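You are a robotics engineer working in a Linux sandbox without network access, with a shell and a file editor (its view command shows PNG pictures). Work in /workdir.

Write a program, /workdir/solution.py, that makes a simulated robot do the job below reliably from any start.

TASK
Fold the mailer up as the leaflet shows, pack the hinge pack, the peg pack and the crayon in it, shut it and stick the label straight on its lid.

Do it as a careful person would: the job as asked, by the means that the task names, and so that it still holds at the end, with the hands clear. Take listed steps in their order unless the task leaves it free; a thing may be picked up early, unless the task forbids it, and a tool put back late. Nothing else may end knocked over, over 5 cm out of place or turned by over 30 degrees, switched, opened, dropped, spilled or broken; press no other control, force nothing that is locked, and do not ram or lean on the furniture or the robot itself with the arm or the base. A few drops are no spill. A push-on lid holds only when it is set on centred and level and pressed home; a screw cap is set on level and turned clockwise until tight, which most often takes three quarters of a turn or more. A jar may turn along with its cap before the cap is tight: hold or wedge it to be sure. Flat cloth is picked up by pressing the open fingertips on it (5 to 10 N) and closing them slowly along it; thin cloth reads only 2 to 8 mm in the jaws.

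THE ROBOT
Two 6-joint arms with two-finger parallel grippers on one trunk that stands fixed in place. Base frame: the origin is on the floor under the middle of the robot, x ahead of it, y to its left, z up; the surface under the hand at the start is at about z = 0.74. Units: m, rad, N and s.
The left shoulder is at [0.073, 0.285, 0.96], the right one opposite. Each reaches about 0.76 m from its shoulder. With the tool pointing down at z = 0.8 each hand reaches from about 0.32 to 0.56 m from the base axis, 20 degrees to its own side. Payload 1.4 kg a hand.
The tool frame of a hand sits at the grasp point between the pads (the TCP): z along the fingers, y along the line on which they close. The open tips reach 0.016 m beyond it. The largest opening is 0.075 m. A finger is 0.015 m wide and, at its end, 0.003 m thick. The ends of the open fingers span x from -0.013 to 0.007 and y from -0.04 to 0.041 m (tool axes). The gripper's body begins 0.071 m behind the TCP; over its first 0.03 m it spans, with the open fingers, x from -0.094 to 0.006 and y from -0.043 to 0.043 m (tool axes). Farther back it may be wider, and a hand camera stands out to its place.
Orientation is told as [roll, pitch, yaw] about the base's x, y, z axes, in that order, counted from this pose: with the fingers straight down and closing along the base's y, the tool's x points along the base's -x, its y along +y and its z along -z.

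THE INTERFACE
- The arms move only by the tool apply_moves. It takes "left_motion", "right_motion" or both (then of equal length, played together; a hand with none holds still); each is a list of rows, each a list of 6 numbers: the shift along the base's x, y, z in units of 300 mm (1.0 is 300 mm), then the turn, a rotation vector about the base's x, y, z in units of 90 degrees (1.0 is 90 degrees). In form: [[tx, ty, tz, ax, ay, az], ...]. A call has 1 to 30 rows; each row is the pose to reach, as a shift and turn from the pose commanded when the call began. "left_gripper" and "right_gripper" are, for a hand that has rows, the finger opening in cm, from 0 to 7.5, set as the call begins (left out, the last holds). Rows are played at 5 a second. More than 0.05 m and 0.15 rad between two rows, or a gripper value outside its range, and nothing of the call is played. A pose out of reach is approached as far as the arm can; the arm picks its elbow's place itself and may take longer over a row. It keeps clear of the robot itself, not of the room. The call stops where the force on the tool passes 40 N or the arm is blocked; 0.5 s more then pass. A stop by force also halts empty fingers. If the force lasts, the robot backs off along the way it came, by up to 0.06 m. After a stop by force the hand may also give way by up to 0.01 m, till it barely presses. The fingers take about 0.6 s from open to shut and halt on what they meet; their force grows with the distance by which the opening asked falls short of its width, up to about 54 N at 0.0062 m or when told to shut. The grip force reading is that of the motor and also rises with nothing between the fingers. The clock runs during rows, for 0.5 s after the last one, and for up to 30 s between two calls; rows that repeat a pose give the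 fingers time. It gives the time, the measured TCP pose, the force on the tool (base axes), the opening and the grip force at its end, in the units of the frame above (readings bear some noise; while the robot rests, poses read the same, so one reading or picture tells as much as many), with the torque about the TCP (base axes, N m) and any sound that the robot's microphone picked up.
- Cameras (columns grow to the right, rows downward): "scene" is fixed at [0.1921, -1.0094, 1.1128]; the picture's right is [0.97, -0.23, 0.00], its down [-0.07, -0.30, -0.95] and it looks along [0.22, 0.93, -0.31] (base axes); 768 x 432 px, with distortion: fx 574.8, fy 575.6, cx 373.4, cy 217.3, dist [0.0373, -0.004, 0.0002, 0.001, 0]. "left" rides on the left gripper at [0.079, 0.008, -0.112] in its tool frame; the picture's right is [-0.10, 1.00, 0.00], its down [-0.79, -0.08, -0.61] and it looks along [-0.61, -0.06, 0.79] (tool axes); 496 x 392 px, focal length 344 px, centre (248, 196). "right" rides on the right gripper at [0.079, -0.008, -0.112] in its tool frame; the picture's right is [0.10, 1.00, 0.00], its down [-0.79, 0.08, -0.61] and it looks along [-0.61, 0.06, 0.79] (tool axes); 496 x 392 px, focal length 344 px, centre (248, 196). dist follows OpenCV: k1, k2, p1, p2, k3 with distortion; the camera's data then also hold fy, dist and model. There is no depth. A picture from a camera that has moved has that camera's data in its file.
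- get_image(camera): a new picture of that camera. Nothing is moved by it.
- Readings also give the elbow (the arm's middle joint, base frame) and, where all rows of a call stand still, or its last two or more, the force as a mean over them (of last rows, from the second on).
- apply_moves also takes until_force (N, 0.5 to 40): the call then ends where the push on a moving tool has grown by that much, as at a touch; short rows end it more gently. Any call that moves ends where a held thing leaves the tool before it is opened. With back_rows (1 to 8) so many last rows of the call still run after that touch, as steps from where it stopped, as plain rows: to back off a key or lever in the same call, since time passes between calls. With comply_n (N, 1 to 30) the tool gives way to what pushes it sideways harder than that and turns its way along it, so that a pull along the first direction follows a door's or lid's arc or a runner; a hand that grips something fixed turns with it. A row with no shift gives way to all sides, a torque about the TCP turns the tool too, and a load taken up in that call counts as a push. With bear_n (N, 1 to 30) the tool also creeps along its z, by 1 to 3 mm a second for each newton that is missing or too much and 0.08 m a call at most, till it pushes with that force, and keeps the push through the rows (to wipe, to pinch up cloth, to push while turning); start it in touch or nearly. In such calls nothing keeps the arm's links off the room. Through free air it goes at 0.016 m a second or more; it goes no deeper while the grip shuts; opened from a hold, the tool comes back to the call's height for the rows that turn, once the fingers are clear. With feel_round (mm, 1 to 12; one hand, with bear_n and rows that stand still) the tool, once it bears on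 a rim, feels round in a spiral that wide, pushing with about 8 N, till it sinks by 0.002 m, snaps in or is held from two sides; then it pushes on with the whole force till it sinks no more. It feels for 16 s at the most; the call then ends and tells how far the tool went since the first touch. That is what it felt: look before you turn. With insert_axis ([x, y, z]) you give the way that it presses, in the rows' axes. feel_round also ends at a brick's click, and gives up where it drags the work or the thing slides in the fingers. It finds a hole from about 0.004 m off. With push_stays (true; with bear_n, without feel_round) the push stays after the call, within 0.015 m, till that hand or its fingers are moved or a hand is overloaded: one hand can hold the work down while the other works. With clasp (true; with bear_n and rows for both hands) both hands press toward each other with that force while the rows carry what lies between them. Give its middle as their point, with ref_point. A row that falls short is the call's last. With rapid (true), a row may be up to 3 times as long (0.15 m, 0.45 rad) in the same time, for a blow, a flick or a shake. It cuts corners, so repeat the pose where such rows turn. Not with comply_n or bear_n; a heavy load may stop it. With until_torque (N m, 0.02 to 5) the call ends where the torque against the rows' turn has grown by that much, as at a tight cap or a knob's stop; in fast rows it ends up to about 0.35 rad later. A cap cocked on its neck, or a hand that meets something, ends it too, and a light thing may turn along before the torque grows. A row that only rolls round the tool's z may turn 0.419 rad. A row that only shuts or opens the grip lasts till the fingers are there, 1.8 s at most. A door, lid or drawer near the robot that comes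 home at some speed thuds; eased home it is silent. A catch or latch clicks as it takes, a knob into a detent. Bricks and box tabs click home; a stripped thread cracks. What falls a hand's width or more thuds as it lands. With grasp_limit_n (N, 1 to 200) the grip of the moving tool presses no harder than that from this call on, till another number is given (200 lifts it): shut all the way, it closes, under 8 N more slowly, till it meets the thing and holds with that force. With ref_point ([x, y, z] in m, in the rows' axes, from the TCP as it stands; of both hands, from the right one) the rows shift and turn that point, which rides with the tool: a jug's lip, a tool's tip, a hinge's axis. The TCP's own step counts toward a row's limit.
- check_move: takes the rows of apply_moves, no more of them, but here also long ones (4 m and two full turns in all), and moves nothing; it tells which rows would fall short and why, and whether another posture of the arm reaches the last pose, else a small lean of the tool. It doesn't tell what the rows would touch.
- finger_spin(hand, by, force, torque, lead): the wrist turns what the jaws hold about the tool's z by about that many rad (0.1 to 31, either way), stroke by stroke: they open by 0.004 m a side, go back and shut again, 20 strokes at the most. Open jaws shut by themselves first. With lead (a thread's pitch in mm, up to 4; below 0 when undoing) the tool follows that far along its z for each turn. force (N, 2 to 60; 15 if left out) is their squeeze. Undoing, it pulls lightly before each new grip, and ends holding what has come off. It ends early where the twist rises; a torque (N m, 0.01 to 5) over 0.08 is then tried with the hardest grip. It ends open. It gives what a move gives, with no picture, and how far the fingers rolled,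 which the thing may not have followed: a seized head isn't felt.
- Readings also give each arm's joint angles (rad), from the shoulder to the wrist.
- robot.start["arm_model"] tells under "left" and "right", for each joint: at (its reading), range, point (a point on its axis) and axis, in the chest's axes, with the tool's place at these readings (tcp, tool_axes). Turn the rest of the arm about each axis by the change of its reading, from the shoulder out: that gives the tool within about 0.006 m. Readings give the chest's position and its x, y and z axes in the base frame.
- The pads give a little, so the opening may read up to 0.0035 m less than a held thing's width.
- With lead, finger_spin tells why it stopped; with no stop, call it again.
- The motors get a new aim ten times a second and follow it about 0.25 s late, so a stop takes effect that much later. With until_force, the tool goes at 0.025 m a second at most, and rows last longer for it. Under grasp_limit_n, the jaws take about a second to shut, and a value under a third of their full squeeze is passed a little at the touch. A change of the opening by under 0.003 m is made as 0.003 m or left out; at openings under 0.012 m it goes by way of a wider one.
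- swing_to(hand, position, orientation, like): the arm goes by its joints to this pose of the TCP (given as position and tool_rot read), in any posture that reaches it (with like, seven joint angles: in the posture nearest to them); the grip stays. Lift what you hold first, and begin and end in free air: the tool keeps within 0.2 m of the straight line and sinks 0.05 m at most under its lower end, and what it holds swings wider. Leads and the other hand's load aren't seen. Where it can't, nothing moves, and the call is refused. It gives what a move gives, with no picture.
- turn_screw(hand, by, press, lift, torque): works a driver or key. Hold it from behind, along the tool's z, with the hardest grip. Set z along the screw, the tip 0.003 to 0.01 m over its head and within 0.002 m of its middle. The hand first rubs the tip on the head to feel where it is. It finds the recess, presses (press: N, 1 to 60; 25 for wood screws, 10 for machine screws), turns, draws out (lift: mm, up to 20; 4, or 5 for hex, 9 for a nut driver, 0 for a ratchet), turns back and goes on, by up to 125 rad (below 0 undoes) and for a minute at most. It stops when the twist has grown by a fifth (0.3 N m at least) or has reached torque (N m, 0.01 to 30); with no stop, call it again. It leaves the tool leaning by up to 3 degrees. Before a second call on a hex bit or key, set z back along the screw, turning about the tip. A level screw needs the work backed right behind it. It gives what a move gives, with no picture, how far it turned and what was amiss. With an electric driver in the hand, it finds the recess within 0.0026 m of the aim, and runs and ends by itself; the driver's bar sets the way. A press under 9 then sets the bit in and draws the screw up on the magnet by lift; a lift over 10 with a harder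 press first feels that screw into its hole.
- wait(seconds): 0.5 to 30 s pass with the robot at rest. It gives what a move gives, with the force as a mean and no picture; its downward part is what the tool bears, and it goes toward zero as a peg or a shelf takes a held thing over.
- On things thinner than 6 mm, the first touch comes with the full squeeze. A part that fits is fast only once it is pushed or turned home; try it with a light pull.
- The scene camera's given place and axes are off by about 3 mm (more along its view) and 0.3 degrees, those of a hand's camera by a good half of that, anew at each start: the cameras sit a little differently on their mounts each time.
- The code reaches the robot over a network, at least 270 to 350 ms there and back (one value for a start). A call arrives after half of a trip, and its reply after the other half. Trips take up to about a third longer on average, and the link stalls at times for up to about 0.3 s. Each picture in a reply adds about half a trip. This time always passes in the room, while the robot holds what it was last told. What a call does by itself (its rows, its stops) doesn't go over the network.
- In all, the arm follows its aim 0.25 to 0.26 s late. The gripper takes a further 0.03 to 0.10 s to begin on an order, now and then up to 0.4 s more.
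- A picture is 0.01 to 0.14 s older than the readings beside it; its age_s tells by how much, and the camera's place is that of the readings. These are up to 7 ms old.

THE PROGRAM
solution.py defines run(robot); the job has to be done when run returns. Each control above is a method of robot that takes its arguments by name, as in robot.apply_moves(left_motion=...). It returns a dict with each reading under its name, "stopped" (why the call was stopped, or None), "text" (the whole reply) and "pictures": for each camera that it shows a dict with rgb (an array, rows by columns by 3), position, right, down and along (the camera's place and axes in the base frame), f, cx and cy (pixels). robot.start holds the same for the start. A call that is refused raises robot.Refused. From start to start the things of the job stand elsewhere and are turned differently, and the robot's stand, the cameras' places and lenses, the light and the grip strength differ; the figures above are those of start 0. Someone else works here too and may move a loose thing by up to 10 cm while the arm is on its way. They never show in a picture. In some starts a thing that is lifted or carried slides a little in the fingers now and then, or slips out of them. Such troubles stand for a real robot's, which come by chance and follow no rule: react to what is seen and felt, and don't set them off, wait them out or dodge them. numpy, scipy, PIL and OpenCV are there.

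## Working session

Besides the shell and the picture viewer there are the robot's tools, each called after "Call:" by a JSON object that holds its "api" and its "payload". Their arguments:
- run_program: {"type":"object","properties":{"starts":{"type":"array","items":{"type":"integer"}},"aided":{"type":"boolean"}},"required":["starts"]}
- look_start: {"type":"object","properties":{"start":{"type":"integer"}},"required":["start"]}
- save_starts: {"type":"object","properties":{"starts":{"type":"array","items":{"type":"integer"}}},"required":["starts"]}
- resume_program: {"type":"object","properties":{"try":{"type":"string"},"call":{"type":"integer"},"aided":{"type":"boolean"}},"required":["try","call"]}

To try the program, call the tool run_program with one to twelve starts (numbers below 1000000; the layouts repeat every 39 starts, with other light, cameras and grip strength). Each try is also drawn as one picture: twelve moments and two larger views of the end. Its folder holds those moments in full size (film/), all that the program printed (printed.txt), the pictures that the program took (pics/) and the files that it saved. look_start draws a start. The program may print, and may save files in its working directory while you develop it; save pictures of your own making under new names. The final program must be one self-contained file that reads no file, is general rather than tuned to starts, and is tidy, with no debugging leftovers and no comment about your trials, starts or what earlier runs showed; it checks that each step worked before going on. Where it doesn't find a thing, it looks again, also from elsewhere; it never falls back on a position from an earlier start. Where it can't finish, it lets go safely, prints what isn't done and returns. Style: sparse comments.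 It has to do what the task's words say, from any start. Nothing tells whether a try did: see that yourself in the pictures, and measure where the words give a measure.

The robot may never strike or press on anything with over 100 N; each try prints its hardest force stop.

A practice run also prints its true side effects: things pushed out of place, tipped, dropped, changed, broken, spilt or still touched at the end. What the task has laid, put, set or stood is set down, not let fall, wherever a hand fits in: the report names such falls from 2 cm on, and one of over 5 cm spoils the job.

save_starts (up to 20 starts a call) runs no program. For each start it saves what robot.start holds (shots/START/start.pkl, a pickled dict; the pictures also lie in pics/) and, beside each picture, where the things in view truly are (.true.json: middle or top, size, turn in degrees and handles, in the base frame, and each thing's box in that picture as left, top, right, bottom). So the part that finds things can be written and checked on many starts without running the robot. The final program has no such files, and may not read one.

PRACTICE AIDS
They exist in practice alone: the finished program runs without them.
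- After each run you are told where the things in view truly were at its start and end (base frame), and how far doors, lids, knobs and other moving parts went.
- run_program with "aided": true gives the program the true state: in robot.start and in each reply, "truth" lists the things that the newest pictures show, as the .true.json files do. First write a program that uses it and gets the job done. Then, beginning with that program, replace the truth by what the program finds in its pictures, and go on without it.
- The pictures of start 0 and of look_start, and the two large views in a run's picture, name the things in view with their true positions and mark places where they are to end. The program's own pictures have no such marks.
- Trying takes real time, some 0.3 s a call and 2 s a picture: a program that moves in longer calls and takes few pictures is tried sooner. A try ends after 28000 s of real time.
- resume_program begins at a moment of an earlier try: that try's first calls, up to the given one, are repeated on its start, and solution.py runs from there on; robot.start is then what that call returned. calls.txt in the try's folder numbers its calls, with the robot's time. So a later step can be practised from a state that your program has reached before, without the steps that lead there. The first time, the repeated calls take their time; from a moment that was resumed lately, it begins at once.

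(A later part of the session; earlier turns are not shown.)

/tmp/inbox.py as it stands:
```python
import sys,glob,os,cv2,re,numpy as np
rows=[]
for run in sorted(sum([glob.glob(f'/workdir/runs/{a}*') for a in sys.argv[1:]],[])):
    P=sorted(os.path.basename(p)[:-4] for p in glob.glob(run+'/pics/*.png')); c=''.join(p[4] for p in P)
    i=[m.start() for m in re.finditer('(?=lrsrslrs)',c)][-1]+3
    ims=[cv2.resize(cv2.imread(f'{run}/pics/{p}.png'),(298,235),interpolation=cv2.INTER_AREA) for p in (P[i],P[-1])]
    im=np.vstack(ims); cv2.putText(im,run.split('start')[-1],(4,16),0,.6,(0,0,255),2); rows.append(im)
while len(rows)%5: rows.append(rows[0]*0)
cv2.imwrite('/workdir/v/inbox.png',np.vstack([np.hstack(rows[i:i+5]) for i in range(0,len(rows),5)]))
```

Call:
{"api": "run_program", "payload": {"starts": [214,215,216,217,219,220,221,222,223]}}

```text
start 214: the program ran to its end; ended at 1019 s after 405 calls; force stops 0; side effects: none; picture: runs/072_start214/film.png
truly, at the start (base frame, m): mailer middle [0.455, 0.131, 0.741], turned -68.0 degrees; hinge pack middle [0.455, 0.444, 0.75], turned -81.0 degrees; mailer inside top [0.458, 0.132, 0.743], turned -68.0 degrees; peg pack middle [0.639, 0.391, 0.749], turned 61.0 degrees; crayon middle [0.495, -0.28, 0.749], turned 21.0 degrees; label middle [0.591, -0.207, 0.815], turned -91.0 degrees; mailer left front ear middle [0.334, 0.209, 0.741], turned to -0.0 degrees (shut 90.0, open 0.0); mailer front wall middle [0.378, 0.099, 0.741], turned to 0.0 degrees (shut 90.0, open 0.0); mailer left outer wall middle [0.406, 0.248, 0.741], turned to -0.0 degrees (shut 90.0, open 0.0); mailer left wall top middle [0.393, 0.278, 0.741], turned to 0.0 degrees (shut 90.0, open 0.0); mailer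 left inner wall middle [0.381, 0.308, 0.741], turned to 0.0 degrees (shut 90.0, open 0.0); mailer left back ear middle [0.485, 0.271, 0.741], turned to 0.0 degrees (shut 90.0, open 0.0); mailer right front ear middle [0.425, -0.01, 0.741], turned to -0.0 degrees (shut 90.0, open 0.0); mailer back wall middle [0.531, 0.162, 0.741], turned to -0.0 degrees (shut 90.0, open 0.0); mailer right outer wall middle [0.503, 0.013, 0.741], turned to -0.0 degrees (shut 90.0, open 0.0); mailer left lid wing middle [0.566, 0.294, 0.741], turned to 0.0 degrees (shut 90.0, open 0.0)
truly, at the end (base frame, m): label middle [0.451, 0.015, 0.799], turned -79.0 degrees; mailer left wall top middle [0.427, 0.112, 0.8], turned to 89.3 degrees (shut 90.0, open 0.0); mailer left outer wall middle [0.426, 0.115, 0.771], turned to 89.5 degrees (shut 90.0, open 0.0); mailer left inner wall middle [0.428, 0.108, 0.771], turned to 90.0 degrees (shut 90.0, open 0.0); mailer left lid wing middle [0.43, 0.1, 0.777], turned to 103.3 degrees (shut 90.0, open 0.0); mailer right wall top middle [0.465, -0.074, 0.8], turned to 83.7 degrees (shut 90.0, open 0.0); mailer right outer wall middle [0.465, -0.078, 0.771], turned to 89.6 degrees (shut 90.0, open 0.0); mailer right inner wall middle [0.464, -0.071, 0.772], turned to 96.1 degrees (shut 90.0, open 0.0); mailer right lid wing middle [0.463, -0.062, 0.776], turned to 102.9 degrees (shut 90.0, open 0.0); mailer lid middle [0.446, 0.019, 0.797], turned to 91.5 degrees (shut 90.0, open 0.0); mailer front wall middle [0.393, 0.008, 0.77], turned to 89.4 degrees (shut 90.0, open 0.0); mailer tuck flap middle [0.396, 0.009, 0.769], turned to 88.1 degrees (shut 90.0, open 0.0); label feeder middle [0.629, -0.208, 0.777], turned -91.0 degrees; mailer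 back wall middle [0.498, 0.029, 0.771], turned to 91.0 degrees (shut 90.0, open 0.0)
truly, parts that move: mailer left front ear turns from 90 (shut) to 0 (open) degrees: -0 at the start, -27.9 to 151.5 on the way, 89.5 at the end; mailer front wall turns from 90 (shut) to 0 (open) degrees: 0 at the start, 0 to 146.6 on the way, 89.4 at the end; mailer left outer wall turns from 90 (shut) to 0 (open) degrees: -0 at the start, -0.4 to 90.4 on the way, 89.5 at the end; mailer left wall top turns from 90 (shut) to 0 (open) degrees: 0 at the start, -1.1 to 98 on the way, 89.3 at the end; mailer left inner wall turns from 90 (shut) to 0 (open) degrees: 0 at the start, -1.1 to 112.7 on the way, 90 at the end; mailer left back ear turns from 90 (shut) to 0 (open) degrees: 0 at the start, 0 to 162.5 on the way, 89.5 at the end; mailer right front ear turns from 90 (shut) to 0 (open) degrees: -0 at the start, -27.9 to 151 on the way, 89.5 at the end; mailer back wall turns from 90 (shut) to 0 (open) degrees: -0 at the start, -0 to 91.3 on the way, 91 at the end
The label lies 6 mm from the middle of the lid, turned by 0 degrees.
The mailer is folded, packed, shut and labelled.

start 215: the program ran to its end; ended at 1000 s after 387 calls; force stops 0; side effects: none; picture: runs/072_start215/film.png
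truly, at the start (base frame, m): mailer middle [0.469, 0.026, 0.741], turned -39.0 degrees; hinge pack middle [0.571, 0.409, 0.75], turned 11.0 degrees; mailer inside top [0.471, 0.029, 0.743], turned -39.0 degrees; peg pack middle [0.416, 0.328, 0.749], turned 81.0 degrees; crayon middle [0.474, -0.318, 0.749], turned 82.0 degrees; label middle [0.611, -0.29, 0.815], turned -58.0 degrees; mailer front wall middle [0.417, -0.039, 0.741], turned to 0.0 degrees (shut 90.0, open 0.0); mailer left front ear middle [0.325, 0.036, 0.741], turned to -0.0 degrees (shut 90.0, open 0.0); mailer left inner wall middle [0.32, 0.146, 0.741], turned to 0.0 degrees (shut 90.0, open 0.0); mailer left wall top middle [0.344, 0.126, 0.741], turned to 0.0 degrees (shut 90.0, open 0.0); mailer left outer wall middle [0.37, 0.106, 0.741], turned to -0.0 degrees (shut 90.0, open 0.0); mailer right front ear middle [0.51, -0.112, 0.741], turned to -0.0 degrees (shut 90.0, open 0.0); mailer left back ear middle [0.428, 0.164, 0.741], turned to 0.0 degrees (shut 90.0, open 0.0); mailer right outer wall middle [0.568, -0.054, 0.741], turned to -0.0 degrees (shut 90.0, open 0.0); mailer left lid wing middle [0.488, 0.222, 0.741], turned to 0.0 degrees (shut 90.0, open 0.0); mailer back wall middle [0.521, 0.091, 0.741], turned to -0.0 degrees (shut 90.0, open 0.0)
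truly, at the end (base frame, m): label middle [0.396, -0.01, 0.799], turned -92.0 degrees; mailer right wall top middle [0.392, -0.105, 0.8], turned to 81.1 degrees (shut 90.0, open 0.0); mailer right outer wall middle [0.392, -0.108, 0.771], turned to 89.6 degrees (shut 90.0, open 0.0); mailer left wall top middle [0.398, 0.085, 0.8], turned to 86.0 degrees (shut 90.0, open 0.0); mailer right inner wall middle [0.392, -0.101, 0.772], turned to 98.1 degrees (shut 90.0, open 0.0); mailer right lid wing middle [0.393, -0.092, 0.776], turned to 102.8 degrees (shut 90.0, open 0.0); mailer left outer wall middle [0.399, 0.088, 0.771], turned to 89.5 degrees (shut 90.0, open 0.0); mailer left inner wall middle [0.398, 0.081, 0.771], turned to 93.3 degrees (shut 90.0, open 0.0); mailer left lid wing middle [0.399, 0.072, 0.777], turned to 103.2 degrees (shut 90.0, open 0.0); mailer front wall middle [0.341, -0.008, 0.77], turned to 89.4 degrees (shut 90.0, open 0.0); mailer lid middle [0.396, -0.01, 0.797], turned to 91.5 degrees (shut 90.0, open 0.0); mailer tuck flap middle [0.344, -0.008, 0.769], turned to 88.1 degrees (shut 90.0, open 0.0); mailer back wall middle [0.449, -0.012, 0.771], turned to 91.0 degrees (shut 90.0, open 0.0); label feeder middle [0.643, -0.27, 0.777], turned -58.0 degrees
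truly, parts that move: mailer front wall turns from 90 (shut) to 0 (open) degrees: 0 at the start, 0 to 144.4 on the way, 89.4 at the end; mailer left front ear turns from 90 (shut) to 0 (open) degrees: -0 at the start, -22.4 to 151.1 on the way, 89.5 at the end; mailer left inner wall turns from 90 (shut) to 0 (open) degrees: 0 at the start, -2.6 to 112.3 on the way, 93.3 at the end; mailer left wall top turns from 90 (shut) to 0 (open) degrees: 0 at the start, -2.6 to 97.9 on the way, 86 at the end; mailer left outer wall turns from 90 (shut) to 0 (open) degrees: -0 at the start, -0.6 to 90.4 on the way, 89.5 at the end; mailer right front ear turns from 90 (shut) to 0 (open) degrees: -0 at the start, -22.4 to 151.6 on the way, 89.5 at the end; mailer left back ear turns from 90 (shut) to 0 (open) degrees: 0 at the start, 0 to 157.4 on the way, 89.5 at the end; mailer right outer wall turns from 90 (shut) to 0 (open) degrees: -0 at the start, -1.3 to 90.4 on the way, 89.6 at the end
The label lies 1 mm from the middle of the lid, turned by 0 degrees.
The mailer is folded, packed, shut and labelled.

start 216: the program ran to its end; ended at 1007 s after 396 calls; force stops 0; side effects: none; picture: runs/072_start216/film.png
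truly, at the start (base frame, m): mailer middle [0.427, -0.021, 0.741], turned -28.0 degrees; hinge pack middle [0.332, 0.305, 0.75], turned -2.0 degrees; mailer inside top [0.429, -0.018, 0.743], turned -28.0 degrees; peg pack middle [0.432, 0.337, 0.749], turned -117.0 degrees; crayon middle [0.566, -0.281, 0.749], turned 35.0 degrees; label middle [0.382, -0.409, 0.815], turned -71.0 degrees; mailer left lid wing middle [0.41, 0.175, 0.741], turned to 0.0 degrees (shut 90.0, open 0.0); mailer left back ear middle [0.361, 0.107, 0.741], turned to 0.0 degrees (shut 90.0, open 0.0); mailer left wall top middle [0.286, 0.055, 0.741], turned to -0.0 degrees (shut 90.0, open 0.0); mailer left outer wall middle [0.315, 0.039, 0.741], turned to -0.0 degrees (shut 90.0, open 0.0); mailer left inner wall middle [0.258, 0.07, 0.741], turned to -0.0 degrees (shut 90.0, open 0.0); mailer lid middle [0.505, 0.124, 0.741], turned to -0.0 degrees (shut 90.0, open 0.0); mailer back wall middle [0.466, 0.052, 0.741], turned to -0.0 degrees (shut 90.0, open 0.0); mailer tuck flap middle [0.542, 0.192, 0.741], turned to -0.0 degrees (shut 90.0, open 0.0); mailer front wall middle [0.388, -0.094, 0.741], turned to 0.0 degrees (shut 90.0, open 0.0); mailer left front ear middle [0.284, -0.037, 0.741], turned to -0.0 degrees (shut 90.0, open 0.0)
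truly, at the end (base frame, m): label middle [0.428, -0.002, 0.799], turned -82.0 degrees; label feeder middle [0.417, -0.397, 0.777], turned -71.0 degrees; mailer left wall top middle [0.416, 0.093, 0.8], turned to 85.4 degrees (shut 90.0, open 0.0); mailer left outer wall middle [0.416, 0.096, 0.771], turned to 89.5 degrees (shut 90.0, open 0.0); mailer left inner wall middle [0.417, 0.089, 0.772], turned to 93.8 degrees (shut 90.0, open 0.0); mailer right wall top middle [0.443, -0.096, 0.8], turned to 83.1 degrees (shut 90.0, open 0.0); mailer left lid wing middle [0.419, 0.08, 0.777], turned to 103.3 degrees (shut 90.0, open 0.0); mailer right outer wall middle [0.444, -0.099, 0.771], turned to 89.6 degrees (shut 90.0, open 0.0); mailer right inner wall middle [0.443, -0.092, 0.772], turned to 96.2 degrees (shut 90.0, open 0.0); mailer front wall middle [0.376, -0.009, 0.77], turned to 89.4 degrees (shut 90.0, open 0.0); mailer tuck flap middle [0.379, -0.009, 0.769], turned to 88.0 degrees (shut 90.0, open 0.0); mailer lid middle [0.43, -0.001, 0.797], turned to 91.5 degrees (shut 90.0, open 0.0); mailer back wall middle [0.483, 0.006, 0.771], turned to 91.0 degrees (shut 90.0, open 0.0)
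truly, parts that move: mailer left lid wing turns from 90 (shut) to 0 (open) degrees: 0 at the start, 0 to 172 on the way, 103.3 at the end; mailer left back ear turns from 90 (shut) to 0 (open) degrees: 0 at the start, 0 to 160.2 on the way, 89.5 at the end; mailer left wall top turns from 90 (shut) to 0 (open) degrees: -0 at the start, -1.2 to 98 on the way, 85.4 at the end; mailer left outer wall turns from 90 (shut) to 0 (open) degrees: -0 at the start, -0.5 to 90.4 on the way, 89.5 at the end; mailer left inner wall turns from 90 (shut) to 0 (open) degrees: -0 at the start, -1.2 to 108.4 on the way, 93.8 at the end; mailer lid turns from 90 (shut) to 0 (open) degrees: -0 at the start, -1 to 91.5 on the way, 91.5 at the end; mailer back wall turns from 90 (shut) to 0 (open) degrees: -0 at the start, -0 to 91.3 on the way, 91 at the end; mailer tuck flap turns from 90 (shut) to 0 (open) degrees: -0 at the start, -1.4 to 115.9 on the way, 88 at the end
The label lies 3 mm from the middle of the lid, turned by 0 degrees.
The mailer is folded, packed, shut and labelled.

start 217: the program ran to its end; ended at 1135 s after 439 calls; force stops 0; side effects: none; picture: runs/072_start217/film.png
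truly, at the start (base frame, m): mailer middle [0.446, 0.049, 0.741], turned -29.0 degrees; hinge pack middle [0.314, 0.353, 0.75], turned -112.0 degrees; mailer inside top [0.448, 0.052, 0.743], turned -29.0 degrees; peg pack middle [0.393, 0.516, 0.749], turned -111.0 degrees; crayon middle [0.402, -0.142, 0.749], turned 43.0 degrees; label middle [0.501, -0.175, 0.815], turned -73.0 degrees; mailer left back ear middle [0.381, 0.177, 0.741], turned to 0.0 degrees (shut 90.0, open 0.0); mailer left inner wall middle [0.278, 0.141, 0.741], turned to 0.0 degrees (shut 90.0, open 0.0); mailer left wall top middle [0.306, 0.125, 0.741], turned to 0.0 degrees (shut 90.0, open 0.0); mailer left lid wing middle [0.431, 0.245, 0.742], turned to 0.0 degrees (shut 90.0, open 0.0); mailer left outer wall middle [0.334, 0.11, 0.741], turned to -0.0 degrees (shut 90.0, open 0.0); mailer back wall middle [0.486, 0.122, 0.741], turned to -0.0 degrees (shut 90.0, open 0.0); mailer left front ear middle [0.303, 0.034, 0.741], turned to -0.0 degrees (shut 90.0, open 0.0); mailer lid middle [0.525, 0.193, 0.741], turned to -0.0 degrees (shut 90.0, open 0.0); mailer tuck flap middle [0.562, 0.261, 0.741], turned to 0.0 degrees (shut 90.0, open 0.0); mailer front wall middle [0.407, -0.024, 0.741], turned to 0.0 degrees (shut 90.0, open 0.0)
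truly, at the end (base frame, m): label middle [0.415, 0.005, 0.799], turned -87.0 degrees; mailer left wall top middle [0.411, 0.098, 0.8], turned to 89.0 degrees (shut 90.0, open 0.0); mailer right wall top middle [0.421, -0.092, 0.8], turned to 79.7 degrees (shut 90.0, open 0.0); mailer left outer wall middle [0.411, 0.101, 0.771], turned to 89.5 degrees (shut 90.0, open 0.0); mailer left inner wall middle [0.411, 0.094, 0.771], turned to 90.2 degrees (shut 90.0, open 0.0); mailer left lid wing middle [0.412, 0.085, 0.777], turned to 103.3 degrees (shut 90.0, open 0.0); mailer right outer wall middle [0.421, -0.096, 0.771], turned to 89.6 degrees (shut 90.0, open 0.0); mailer right inner wall middle [0.421, -0.088, 0.772], turned to 99.5 degrees (shut 90.0, open 0.0); label feeder middle [0.537, -0.163, 0.777], turned -73.0 degrees; mailer front wall middle [0.362, 0.0, 0.77], turned to 89.3 degrees (shut 90.0, open 0.0); mailer lid middle [0.416, 0.003, 0.797], turned to 91.4 degrees (shut 90.0, open 0.0); mailer tuck flap middle [0.365, 0.0, 0.769], turned to 88.1 degrees (shut 90.0, open 0.0); mailer back wall middle [0.469, 0.006, 0.771], turned to 91.1 degrees (shut 90.0, open 0.0)
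truly, parts that move: mailer left back ear turns from 90 (shut) to 0 (open) degrees: 0 at the start, 0 to 161.6 on the way, 89.5 at the end; mailer left inner wall turns from 90 (shut) to 0 (open) degrees: 0 at the start, 0 to 108.4 on the way, 90.2 at the end; mailer left wall top turns from 90 (shut) to 0 (open) degrees: 0 at the start, 0 to 98 on the way, 89 at the end; mailer left lid wing turns from 90 (shut) to 0 (open) degrees: 0 at the start, 0 to 172 on the way, 103.3 at the end; mailer left outer wall turns from 90 (shut) to 0 (open) degrees: -0 at the start, -0 to 90.4 on the way, 89.5 at the end; mailer back wall turns from 90 (shut) to 0 (open) degrees: -0 at the start, -0 to 91.3 on the way, 91.1 at the end; mailer left front ear turns from 90 (shut) to 0 (open) degrees: -0 at the start, -14.2 to 150.6 on the way, 89.5 at the end; mailer lid turns from 90 (shut) to 0 (open) degrees: -0 at the start, -1.2 to 91.4 on the way, 91.4 at the end
The label lies 2 mm from the middle of the lid, turned by 0 degrees.
The mailer is folded, packed, shut and labelled.

start 219: the program ran to its end; ended at 1111 s after 423 calls; force stops 0; side effects: none; picture: runs/072_start219/film.png
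truly, at the start (base frame, m): mailer middle [0.466, -0.034, 0.741], turned 67.0 degrees; hinge pack middle [0.483, 0.225, 0.75], turned -106.0 degrees; mailer inside top [0.462, -0.033, 0.743], turned 67.0 degrees; peg pack middle [0.265, 0.345, 0.749], turned 169.0 degrees; crayon middle [0.275, -0.468, 0.749], turned 101.0 degrees; label middle [0.401, -0.418, 0.815], turned -98.0 degrees; mailer left back ear middle [0.344, -0.112, 0.741], turned to 0.0 degrees (shut 90.0, open 0.0); mailer left lid wing middle [0.272, -0.07, 0.741], turned to 0.0 degrees (shut 90.0, open 0.0); mailer left inner wall middle [0.391, -0.211, 0.741], turned to 0.0 degrees (shut 90.0, open 0.0); mailer left wall top middle [0.404, -0.181, 0.741], turned to 0.0 degrees (shut 90.0, open 0.0); mailer left outer wall middle [0.416, -0.152, 0.741], turned to -0.0 degrees (shut 90.0, open 0.0); mailer back wall middle [0.389, -0.002, 0.741], turned to -0.0 degrees (shut 90.0, open 0.0); mailer lid middle [0.314, 0.03, 0.741], turned to -0.0 degrees (shut 90.0, open 0.0); mailer left front ear middle [0.495, -0.175, 0.741], turned to -0.0 degrees (shut 90.0, open 0.0); mailer tuck flap middle [0.243, 0.06, 0.741], turned to -0.0 degrees (shut 90.0, open 0.0); label feeder middle [0.439, -0.424, 0.777], turned -98.0 degrees
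truly, at the end (base frame, m): label middle [0.431, -0.002, 0.799], turned -80.0 degrees; label feeder middle [0.439, -0.424, 0.777], turned -98.0 degrees; mailer left wall top middle [0.413, 0.092, 0.8], turned to 90.2 degrees (shut 90.0, open 0.0); mailer left outer wall middle [0.412, 0.095, 0.771], turned to 89.5 degrees (shut 90.0, open 0.0); mailer left inner wall middle [0.414, 0.088, 0.771], turned to 89.1 degrees (shut 90.0, open 0.0); mailer right wall top middle [0.447, -0.096, 0.8], turned to 82.3 degrees (shut 90.0, open 0.0); mailer left lid wing middle [0.416, 0.079, 0.777], turned to 103.3 degrees (shut 90.0, open 0.0); mailer right outer wall middle [0.447, -0.099, 0.771], turned to 89.6 degrees (shut 90.0, open 0.0); mailer right inner wall middle [0.446, -0.092, 0.772], turned to 96.9 degrees (shut 90.0, open 0.0); mailer front wall middle [0.376, -0.011, 0.77], turned to 89.4 degrees (shut 90.0, open 0.0); mailer tuck flap middle [0.379, -0.011, 0.769], turned to 88.1 degrees (shut 90.0, open 0.0); mailer lid middle [0.43, -0.002, 0.797], turned to 91.5 degrees (shut 90.0, open 0.0); mailer back wall middle [0.482, 0.008, 0.771], turned to 91.0 degrees (shut 90.0, open 0.0)
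truly, parts that move: mailer left back ear turns from 90 (shut) to 0 (open) degrees: 0 at the start, 0 to 166 on the way, 89.5 at the end; mailer left lid wing turns from 90 (shut) to 0 (open) degrees: 0 at the start, -0.5 to 172 on the way, 103.3 at the end; mailer left inner wall turns from 90 (shut) to 0 (open) degrees: 0 at the start, -1.1 to 108.1 on the way, 89.1 at the end; mailer left wall top turns from 90 (shut) to 0 (open) degrees: 0 at the start, -1.1 to 98.2 on the way, 90.2 at the end; mailer left outer wall turns from 90 (shut) to 0 (open) degrees: -0 at the start, -0.5 to 90.4 on the way, 89.5 at the end; mailer back wall turns from 90 (shut) to 0 (open) degrees: -0 at the start, -0 to 91.3 on the way, 91 at the end; mailer lid turns from 90 (shut) to 0 (open) degrees: -0 at the start, -1.6 to 91.5 on the way, 91.5 at the end; mailer left front ear turns from 90 (shut) to 0 (open) degrees: -0 at the start, -16.5 to 151.4 on the way, 89.5 at the end
The label lies 1 mm from the middle of the lid, turned by 0 degrees.
The mailer is folded, packed, shut and labelled.

start 220: the program ran to its end; ended at 966 s after 377 calls; force stops 0; side effects: none; picture: runs/072_start220/film.png
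truly, at the start (base frame, m): mailer middle [0.401, -0.025, 0.741], turned -102.0 degrees; hinge pack middle [0.4, 0.317, 0.75], turned -66.0 degrees; mailer inside top [0.405, -0.026, 0.743], turned -102.0 degrees; peg pack middle [0.509, 0.283, 0.749], turned 38.0 degrees; crayon middle [0.332, -0.349, 0.749], turned -53.0 degrees; label middle [0.552, -0.335, 0.815], turned -100.0 degrees; mailer right front ear middle [0.297, -0.124, 0.741], turned to -0.0 degrees (shut 90.0, open 0.0); mailer left front ear middle [0.346, 0.108, 0.741], turned to -0.0 degrees (shut 90.0, open 0.0); mailer right outer wall middle [0.375, -0.15, 0.741], turned to -0.0 degrees (shut 90.0, open 0.0); mailer left inner wall middle [0.441, 0.162, 0.741], turned to 0.0 degrees (shut 90.0, open 0.0); mailer left wall top middle [0.435, 0.131, 0.741], turned to 0.0 degrees (shut 90.0, open 0.0); mailer right wall top middle [0.368, -0.182, 0.741], turned to 0.0 degrees (shut 90.0, open 0.0); mailer left outer wall middle [0.428, 0.099, 0.741], turned to -0.0 degrees (shut 90.0, open 0.0); mailer front wall middle [0.32, -0.008, 0.741], turned to 0.0 degrees (shut 90.0, open 0.0); mailer right inner wall middle [0.361, -0.213, 0.741], turned to 0.0 degrees (shut 90.0, open 0.0); mailer right back ear middle [0.456, -0.158, 0.741], turned to 0.0 degrees (shut 90.0, open 0.0)
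truly, at the end (base frame, m): label middle [0.403, -0.01, 0.799], turned -89.0 degrees; mailer right wall top middle [0.402, -0.102, 0.8], turned to 80.8 degrees (shut 90.0, open 0.0); mailer left wall top middle [0.4, 0.089, 0.799], turned to 92.7 degrees (shut 90.0, open 0.0); mailer right outer wall middle [0.402, -0.105, 0.771], turned to 89.6 degrees (shut 90.0, open 0.0); mailer right inner wall middle [0.402, -0.098, 0.772], turned to 98.4 degrees (shut 90.0, open 0.0); mailer left outer wall middle [0.4, 0.092, 0.771], turned to 89.5 degrees (shut 90.0, open 0.0); mailer left inner wall middle [0.4, 0.085, 0.771], turned to 86.6 degrees (shut 90.0, open 0.0); mailer left lid wing middle [0.401, 0.076, 0.777], turned to 103.2 degrees (shut 90.0, open 0.0); label feeder middle [0.59, -0.342, 0.777], turned -100.0 degrees; mailer front wall middle [0.347, -0.007, 0.77], turned to 89.4 degrees (shut 90.0, open 0.0); mailer tuck flap middle [0.35, -0.007, 0.769], turned to 88.1 degrees (shut 90.0, open 0.0); mailer lid middle [0.402, -0.006, 0.797], turned to 91.5 degrees (shut 90.0, open 0.0); mailer back wall middle [0.455, -0.006, 0.771], turned to 91.0 degrees (shut 90.0, open 0.0)
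truly, parts that move: mailer right front ear turns from 90 (shut) to 0 (open) degrees: -0 at the start, -22.3 to 151.4 on the way, 89.5 at the end; mailer left front ear turns from 90 (shut) to 0 (open) degrees: -0 at the start, -22.3 to 151.5 on the way, 89.5 at the end; mailer right outer wall turns from 90 (shut) to 0 (open) degrees: -0 at the start, -0.9 to 90.4 on the way, 89.6 at the end; mailer left inner wall turns from 90 (shut) to 0 (open) degrees: 0 at the start, -1.4 to 108.6 on the way, 86.6 at the end; mailer left wall top turns from 90 (shut) to 0 (open) degrees: 0 at the start, -1.4 to 97.9 on the way, 92.7 at the end; mailer right wall top turns from 90 (shut) to 0 (open) degrees: 0 at the start, -0.7 to 97.1 on the way, 80.8 at the end; mailer left outer wall turns from 90 (shut) to 0 (open) degrees: -0 at the start, -0.6 to 90.4 on the way, 89.5 at the end; mailer front wall turns from 90 (shut) to 0 (open) degrees: 0 at the start, 0 to 144.3 on the way, 89.4 at the end
The label lies 3 mm from the middle of the lid, turned by 0 degrees.
The mailer is folded, packed, shut and labelled.

start 221: the program ran to its end; ended at 1046 s after 403 calls; force stops 0; side effects: none; picture: runs/072_start221/film.png
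truly, at the start (base frame, m): mailer middle [0.429, -0.195, 0.741], turned -60.0 degrees; hinge pack middle [0.43, 0.178, 0.75], turned -178.0 degrees; mailer inside top [0.432, -0.193, 0.743], turned -60.0 degrees; peg pack middle [0.539, 0.087, 0.749], turned -32.0 degrees; crayon middle [0.389, -0.586, 0.749], turned 75.0 degrees; label middle [0.548, -0.533, 0.815], turned -60.0 degrees; mailer left inner wall middle [0.332, -0.03, 0.741], turned to 0.0 degrees (shut 90.0, open 0.0); mailer left wall top middle [0.348, -0.057, 0.741], turned to 0.0 degrees (shut 90.0, open 0.0); mailer left outer wall middle [0.365, -0.085, 0.741], turned to -0.0 degrees (shut 90.0, open 0.0); mailer left front ear middle [0.298, -0.134, 0.741], turned to -0.0 degrees (shut 90.0, open 0.0); mailer left back ear middle [0.44, -0.052, 0.741], turned to 0.0 degrees (shut 90.0, open 0.0); mailer left lid wing middle [0.517, -0.019, 0.741], turned to 0.0 degrees (shut 90.0, open 0.0); mailer front wall middle [0.357, -0.237, 0.741], turned to 0.0 degrees (shut 90.0, open 0.0); mailer back wall middle [0.501, -0.154, 0.741], turned to -0.0 degrees (shut 90.0, open 0.0); mailer lid middle [0.571, -0.113, 0.741], turned to -0.0 degrees (shut 90.0, open 0.0); mailer right front ear middle [0.418, -0.339, 0.741], turned to -0.0 degrees (shut 90.0, open 0.0)
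truly, at the end (base frame, m): label middle [0.44, 0.011, 0.799], turned -74.0 degrees; mailer left wall top middle [0.411, 0.101, 0.8], turned to 85.6 degrees (shut 90.0, open 0.0); mailer left outer wall middle [0.41, 0.104, 0.771], turned to 89.5 degrees (shut 90.0, open 0.0); mailer left inner wall middle [0.412, 0.097, 0.772], turned to 93.7 degrees (shut 90.0, open 0.0); mailer left lid wing middle [0.416, 0.089, 0.777], turned to 103.2 degrees (shut 90.0, open 0.0); mailer right wall top middle [0.468, -0.081, 0.8], turned to 83.0 degrees (shut 90.0, open 0.0); mailer right outer wall middle [0.469, -0.084, 0.771], turned to 89.6 degrees (shut 90.0, open 0.0); mailer right inner wall middle [0.466, -0.077, 0.772], turned to 96.2 degrees (shut 90.0, open 0.0); mailer front wall middle [0.387, -0.006, 0.77], turned to 89.4 degrees (shut 90.0, open 0.0); mailer lid middle [0.44, 0.01, 0.797], turned to 91.5 degrees (shut 90.0, open 0.0); mailer tuck flap middle [0.39, -0.005, 0.769], turned to 88.0 degrees (shut 90.0, open 0.0); label feeder middle [0.581, -0.515, 0.777], turned -60.0 degrees; mailer back wall middle [0.49, 0.026, 0.771], turned to 91.0 degrees (shut 90.0, open 0.0)
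truly, parts that move: mailer left inner wall turns from 90 (shut) to 0 (open) degrees: 0 at the start, -1.6 to 105.8 on the way, 93.7 at the end; mailer left wall top turns from 90 (shut) to 0 (open) degrees: 0 at the start, -1.6 to 97.2 on the way, 85.6 at the end; mailer left outer wall turns from 90 (shut) to 0 (open) degrees: -0 at the start, -0.5 to 90.4 on the way, 89.5 at the end; mailer left front ear turns from 90 (shut) to 0 (open) degrees: -0 at the start, -17.4 to 151.8 on the way, 89.5 at the end; mailer left back ear turns from 90 (shut) to 0 (open) degrees: 0 at the start, 0 to 159.1 on the way, 89.5 at the end; mailer left lid wing turns from 90 (shut) to 0 (open) degrees: 0 at the start, 0 to 172 on the way, 103.2 at the end; mailer front wall turns from 90 (shut) to 0 (open) degrees: 0 at the start, 0 to 142.6 on the way, 89.4 at the end; mailer back wall turns from 90 (shut) to 0 (open) degrees: -0 at the start, -0 to 91.3 on the way, 91 at the end
The label lies 1 mm from the middle of the lid, turned by 2 degrees.
The mailer is folded, packed, shut and labelled.

start 222: the program ran to its end; ended at 1109 s after 420 calls; force stops 0; side effects: none; picture: runs/072_start222/film.png
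truly, at the start (base frame, m): mailer middle [0.308, -0.116, 0.741], turned -84.0 degrees; hinge pack middle [0.472, 0.2, 0.75], turned 165.0 degrees; mailer inside top [0.312, -0.116, 0.743], turned -84.0 degrees; peg pack middle [0.366, 0.17, 0.749], turned -132.0 degrees; crayon middle [0.275, -0.457, 0.749], turned -30.0 degrees; label middle [0.453, -0.376, 0.815], turned -101.0 degrees; mailer left wall top middle [0.29, 0.042, 0.741], turned to 0.0 degrees (shut 90.0, open 0.0); mailer left outer wall middle [0.294, 0.01, 0.741], turned to -0.0 degrees (shut 90.0, open 0.0); mailer right wall top middle [0.326, -0.275, 0.741], turned to 0.0 degrees (shut 90.0, open 0.0); mailer left inner wall middle [0.287, 0.074, 0.741], turned to 0.0 degrees (shut 90.0, open 0.0); mailer right inner wall middle [0.329, -0.307, 0.741], turned to 0.0 degrees (shut 90.0, open 0.0); mailer right outer wall middle [0.322, -0.243, 0.741], turned to -0.0 degrees (shut 90.0, open 0.0); mailer left front ear middle [0.214, -0.008, 0.741], turned to -0.0 degrees (shut 90.0, open 0.0); mailer right front ear middle [0.24, -0.243, 0.741], turned to -0.0 degrees (shut 90.0, open 0.0); mailer left back ear middle [0.376, 0.011, 0.741], turned to 0.0 degrees (shut 90.0, open 0.0); mailer right back ear middle [0.402, -0.225, 0.741], turned to 0.0 degrees (shut 90.0, open 0.0)
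truly, at the end (base frame, m): label middle [0.426, -0.008, 0.799], turned -81.0 degrees; label feeder middle [0.49, -0.383, 0.777], turned -101.0 degrees; mailer left wall top middle [0.411, 0.085, 0.8], turned to 89.3 degrees (shut 90.0, open 0.0); mailer right wall top middle [0.44, -0.104, 0.8], turned to 80.5 degrees (shut 90.0, open 0.0); mailer left outer wall middle [0.41, 0.088, 0.771], turned to 89.5 degrees (shut 90.0, open 0.0); mailer left inner wall middle [0.412, 0.081, 0.771], turned to 90.0 degrees (shut 90.0, open 0.0); mailer right outer wall middle [0.441, -0.107, 0.771], turned to 89.6 degrees (shut 90.0, open 0.0); mailer left lid wing middle [0.414, 0.072, 0.777], turned to 103.2 degrees (shut 90.0, open 0.0); mailer right inner wall middle [0.439, -0.1, 0.772], turned to 98.7 degrees (shut 90.0, open 0.0); mailer front wall middle [0.372, -0.018, 0.77], turned to 89.3 degrees (shut 90.0, open 0.0); mailer tuck flap middle [0.375, -0.017, 0.769], turned to 88.0 degrees (shut 90.0, open 0.0); mailer lid middle [0.426, -0.009, 0.797], turned to 91.5 degrees (shut 90.0, open 0.0); mailer back wall middle [0.478, -0.001, 0.771], turned to 91.0 degrees (shut 90.0, open 0.0)
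truly, parts that move: mailer left wall top turns from 90 (shut) to 0 (open) degrees: 0 at the start, -1 to 98.1 on the way, 89.3 at the end; mailer left outer wall turns from 90 (shut) to 0 (open) degrees: -0 at the start, -0.5 to 90.4 on the way, 89.5 at the end; mailer right wall top turns from 90 (shut) to 0 (open) degrees: 0 at the start, -0.8 to 95.6 on the way, 80.5 at the end; mailer left inner wall turns from 90 (shut) to 0 (open) degrees: 0 at the start, -0.9 to 108.3 on the way, 90 at the end; mailer right inner wall turns from 90 (shut) to 0 (open) degrees: 0 at the start, -0.7 to 107.8 on the way, 98.7 at the end; mailer right outer wall turns from 90 (shut) to 0 (open) degrees: -0 at the start, -1.2 to 90.4 on the way, 89.6 at the end; mailer left front ear turns from 90 (shut) to 0 (open) degrees: -0 at the start, -18.8 to 151 on the way, 89.5 at the end; mailer right front ear turns from 90 (shut) to 0 (open) degrees: -0 at the start, -18.8 to 151.8 on the way, 89.5 at the end
The label lies 1 mm from the middle of the lid, turned by 0 degrees.
The mailer is folded, packed, shut and labelled.

start 223: the program ran to its end; ended at 1056 s after 423 calls; force stops 0; side effects: none; picture: runs/072_start223/film.png
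truly, at the start (base frame, m): mailer middle [0.334, -0.019, 0.741], turned -103.0 degrees; hinge pack middle [0.294, 0.314, 0.75], turned 79.0 degrees; mailer inside top [0.338, -0.02, 0.743], turned -103.0 degrees; peg pack middle [0.408, 0.299, 0.749], turned -9.0 degrees; crayon middle [0.388, -0.303, 0.749], turned -20.0 degrees; label middle [0.501, -0.337, 0.815], turned -118.0 degrees; mailer left front ear middle [0.282, 0.115, 0.741], turned to -0.0 degrees (shut 90.0, open 0.0); mailer left outer wall middle [0.363, 0.105, 0.741], turned to -0.0 degrees (shut 90.0, open 0.0); mailer left wall top middle [0.371, 0.136, 0.741], turned to 0.0 degrees (shut 90.0, open 0.0); mailer right outer wall middle [0.305, -0.143, 0.741], turned to -0.0 degrees (shut 90.0, open 0.0); mailer right wall top middle [0.297, -0.175, 0.741], turned to 0.0 degrees (shut 90.0, open 0.0); mailer left inner wall middle [0.378, 0.167, 0.741], turned to 0.0 degrees (shut 90.0, open 0.0); mailer right inner wall middle [0.29, -0.206, 0.741], turned to 0.0 degrees (shut 90.0, open 0.0); mailer right front ear middle [0.227, -0.116, 0.741], turned to -0.0 degrees (shut 90.0, open 0.0); mailer right back ear middle [0.386, -0.153, 0.741], turned to 0.0 degrees (shut 90.0, open 0.0); mailer front wall middle [0.254, 0.0, 0.741], turned to 0.0 degrees (shut 90.0, open 0.0)
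truly, at the end (base frame, m): label middle [0.405, 0.004, 0.799], turned -84.0 degrees; mailer left wall top middle [0.397, 0.094, 0.8], turned to 89.9 degrees (shut 90.0, open 0.0); mailer left outer wall middle [0.396, 0.098, 0.771], turned to 89.5 degrees (shut 90.0, open 0.0); label feeder middle [0.534, -0.355, 0.777], turned -118.0 degrees; mailer right wall top middle [0.414, -0.095, 0.8], turned to 87.5 degrees (shut 90.0, open 0.0); mailer left inner wall middle [0.397, 0.091, 0.771], turned to 89.4 degrees (shut 90.0, open 0.0); mailer left lid wing middle [0.399, 0.081, 0.777], turned to 103.3 degrees (shut 90.0, open 0.0); mailer right outer wall middle [0.414, -0.099, 0.771], turned to 89.5 degrees (shut 90.0, open 0.0); mailer right inner wall middle [0.413, -0.092, 0.771], turned to 91.8 degrees (shut 90.0, open 0.0); mailer front wall middle [0.351, -0.005, 0.77], turned to 89.3 degrees (shut 90.0, open 0.0); mailer lid middle [0.406, 0.0, 0.797], turned to 91.5 degrees (shut 90.0, open 0.0); mailer tuck flap middle [0.354, -0.005, 0.769], turned to 88.1 degrees (shut 90.0, open 0.0); mailer back wall middle [0.458, 0.004, 0.771], turned to 91.0 degrees (shut 90.0, open 0.0)
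truly, parts that move: mailer left front ear turns from 90 (shut) to 0 (open) degrees: -0 at the start, -22 to 151.4 on the way, 89.5 at the end; mailer left outer wall turns from 90 (shut) to 0 (open) degrees: -0 at the start, -0.5 to 90.4 on the way, 89.5 at the end; mailer left wall top turns from 90 (shut) to 0 (open) degrees: 0 at the start, -0.8 to 98 on the way, 89.9 at the end; mailer right outer wall turns from 90 (shut) to 0 (open) degrees: -0 at the start, -0.9 to 90.4 on the way, 89.5 at the end; mailer right wall top turns from 90 (shut) to 0 (open) degrees: 0 at the start, -1.5 to 97.2 on the way, 87.5 at the end; mailer left inner wall turns from 90 (shut) to 0 (open) degrees: 0 at the start, -0.7 to 108.1 on the way, 89.4 at the end; mailer right inner wall turns from 90 (shut) to 0 (open) degrees: 0 at the start, -1.5 to 112.3 on the way, 91.8 at the end; mailer right front ear turns from 90 (shut) to 0 (open) degrees: -0 at the start, -22 to 151.7 on the way, 89.5 at the end
The label lies 5 mm from the middle of the lid, turned by 1 degrees.
The mailer is folded, packed, shut and labelled.
```

```bash
cd /workdir && cmp solution.py v/final.py && python /tmp/inbox.py 072 && ls runs/072_start214 && for d in runs/072_*; do echo $d; cat $d/printed.txt | cut -c1-200; done
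```

```text
calls.txt
film
film.png
pics
printed.txt
solution.py
runs/072_start214
The label lies 6 mm from the middle of the lid, turned by 0 degrees.
The mailer is folded, packed, shut and labelled.
runs/072_start215
The label lies 1 mm from the middle of the lid, turned by 0 degrees.
The mailer is folded, packed, shut and labelled.
runs/072_start216
The label lies 3 mm from the middle of the lid, turned by 0 degrees.
The mailer is folded, packed, shut and labelled.
runs/072_start217
The label lies 2 mm from the middle of the lid, turned by 0 degrees.
The mailer is folded, packed, shut and labelled.
runs/072_start219
The label lies 1 mm from the middle of the lid, turned by 0 degrees.
The mailer is folded, packed, shut and labelled.
runs/072_start220
The label lies 3 mm from the middle of the lid, turned by 0 degrees.
The mailer is folded, packed, shut and labelled.
runs/072_start221
The label lies 1 mm from the middle of the lid, turned by 2 degrees.
The mailer is folded, packed, shut and labelled.
runs/072_start222
The label lies 1 mm from the middle of the lid, turned by 0 degrees.
The mailer is folded, packed, shut and labelled.
runs/072_start223
The label lies 5 mm from the middle of the lid, turned by 1 degrees.
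The mailer is folded, packed, shut and labelled.
```

View /workdir/v/inbox.png

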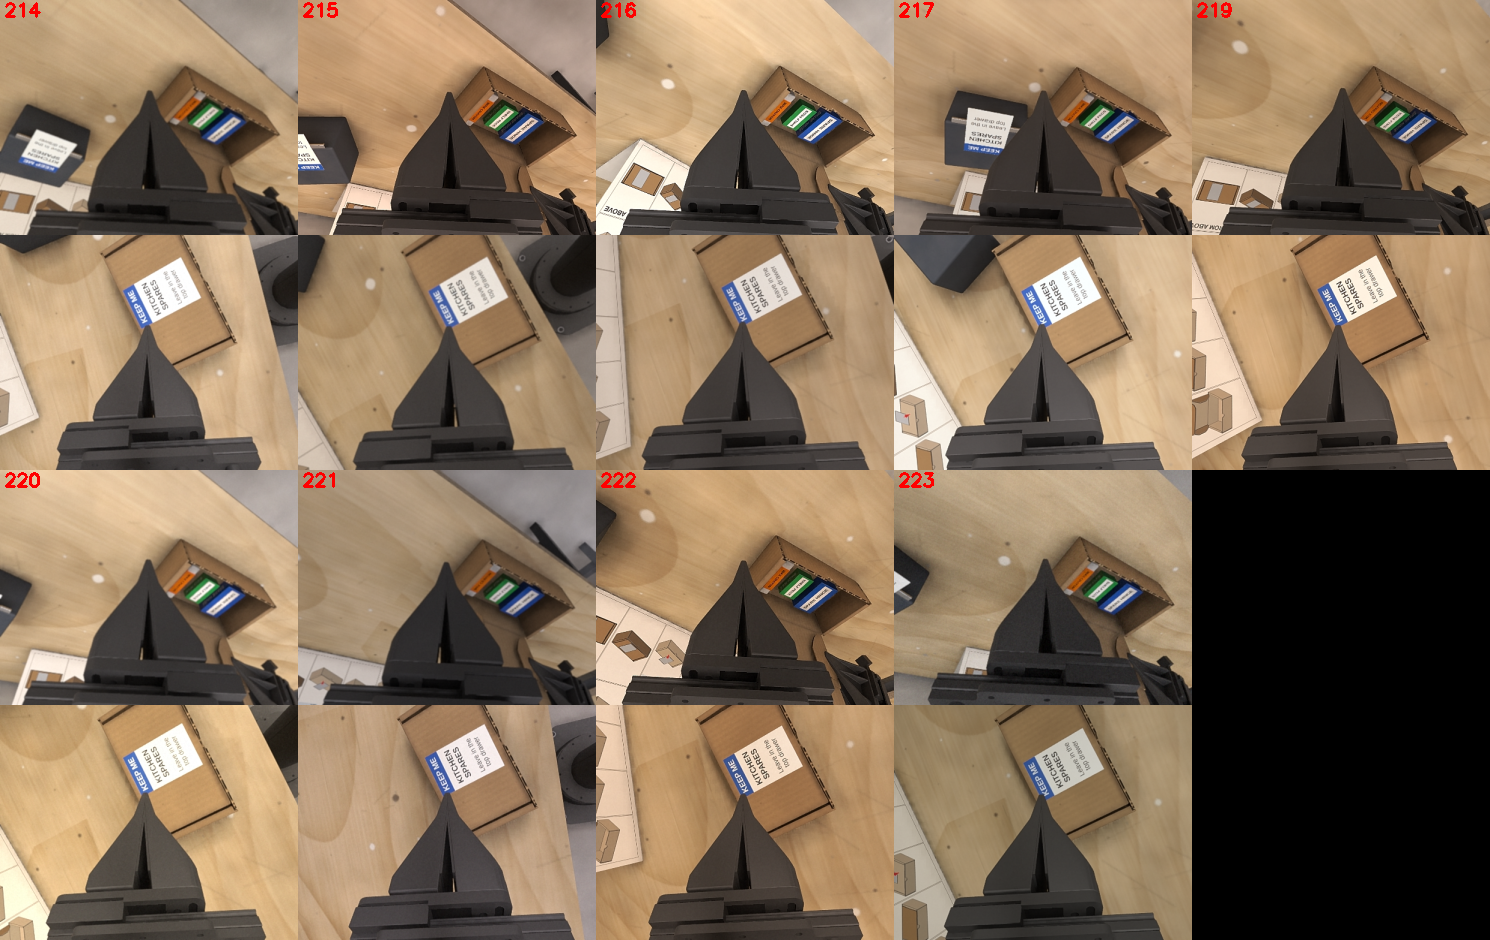

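```bash
cd /workdir && head -5 runs/072_start214/calls.txt | cut -c1-300; for d in runs/070_* runs/072_*; do echo "== $d"; grep -i "stopped\|left the tool\|blocked\|thud" $d/calls.txt | cut -c1-170; done | head -150
```

```text
1 0.3 s get_image
2 4.6 s apply_moves
3 5.0 s get_image
4 5.5 s get_image
5 8.1 s apply_moves
== runs/070_start158
== runs/070_start170
== runs/070_start171
== runs/070_start173
== runs/070_start174
== runs/070_start179
== runs/070_start185
== runs/070_start187
== runs/070_start191
== runs/072_start214
== runs/072_start215
== runs/072_start216
== runs/072_start217
== runs/072_start219
== runs/072_start220
== runs/072_start221
== runs/072_start222
== runs/072_start223
```

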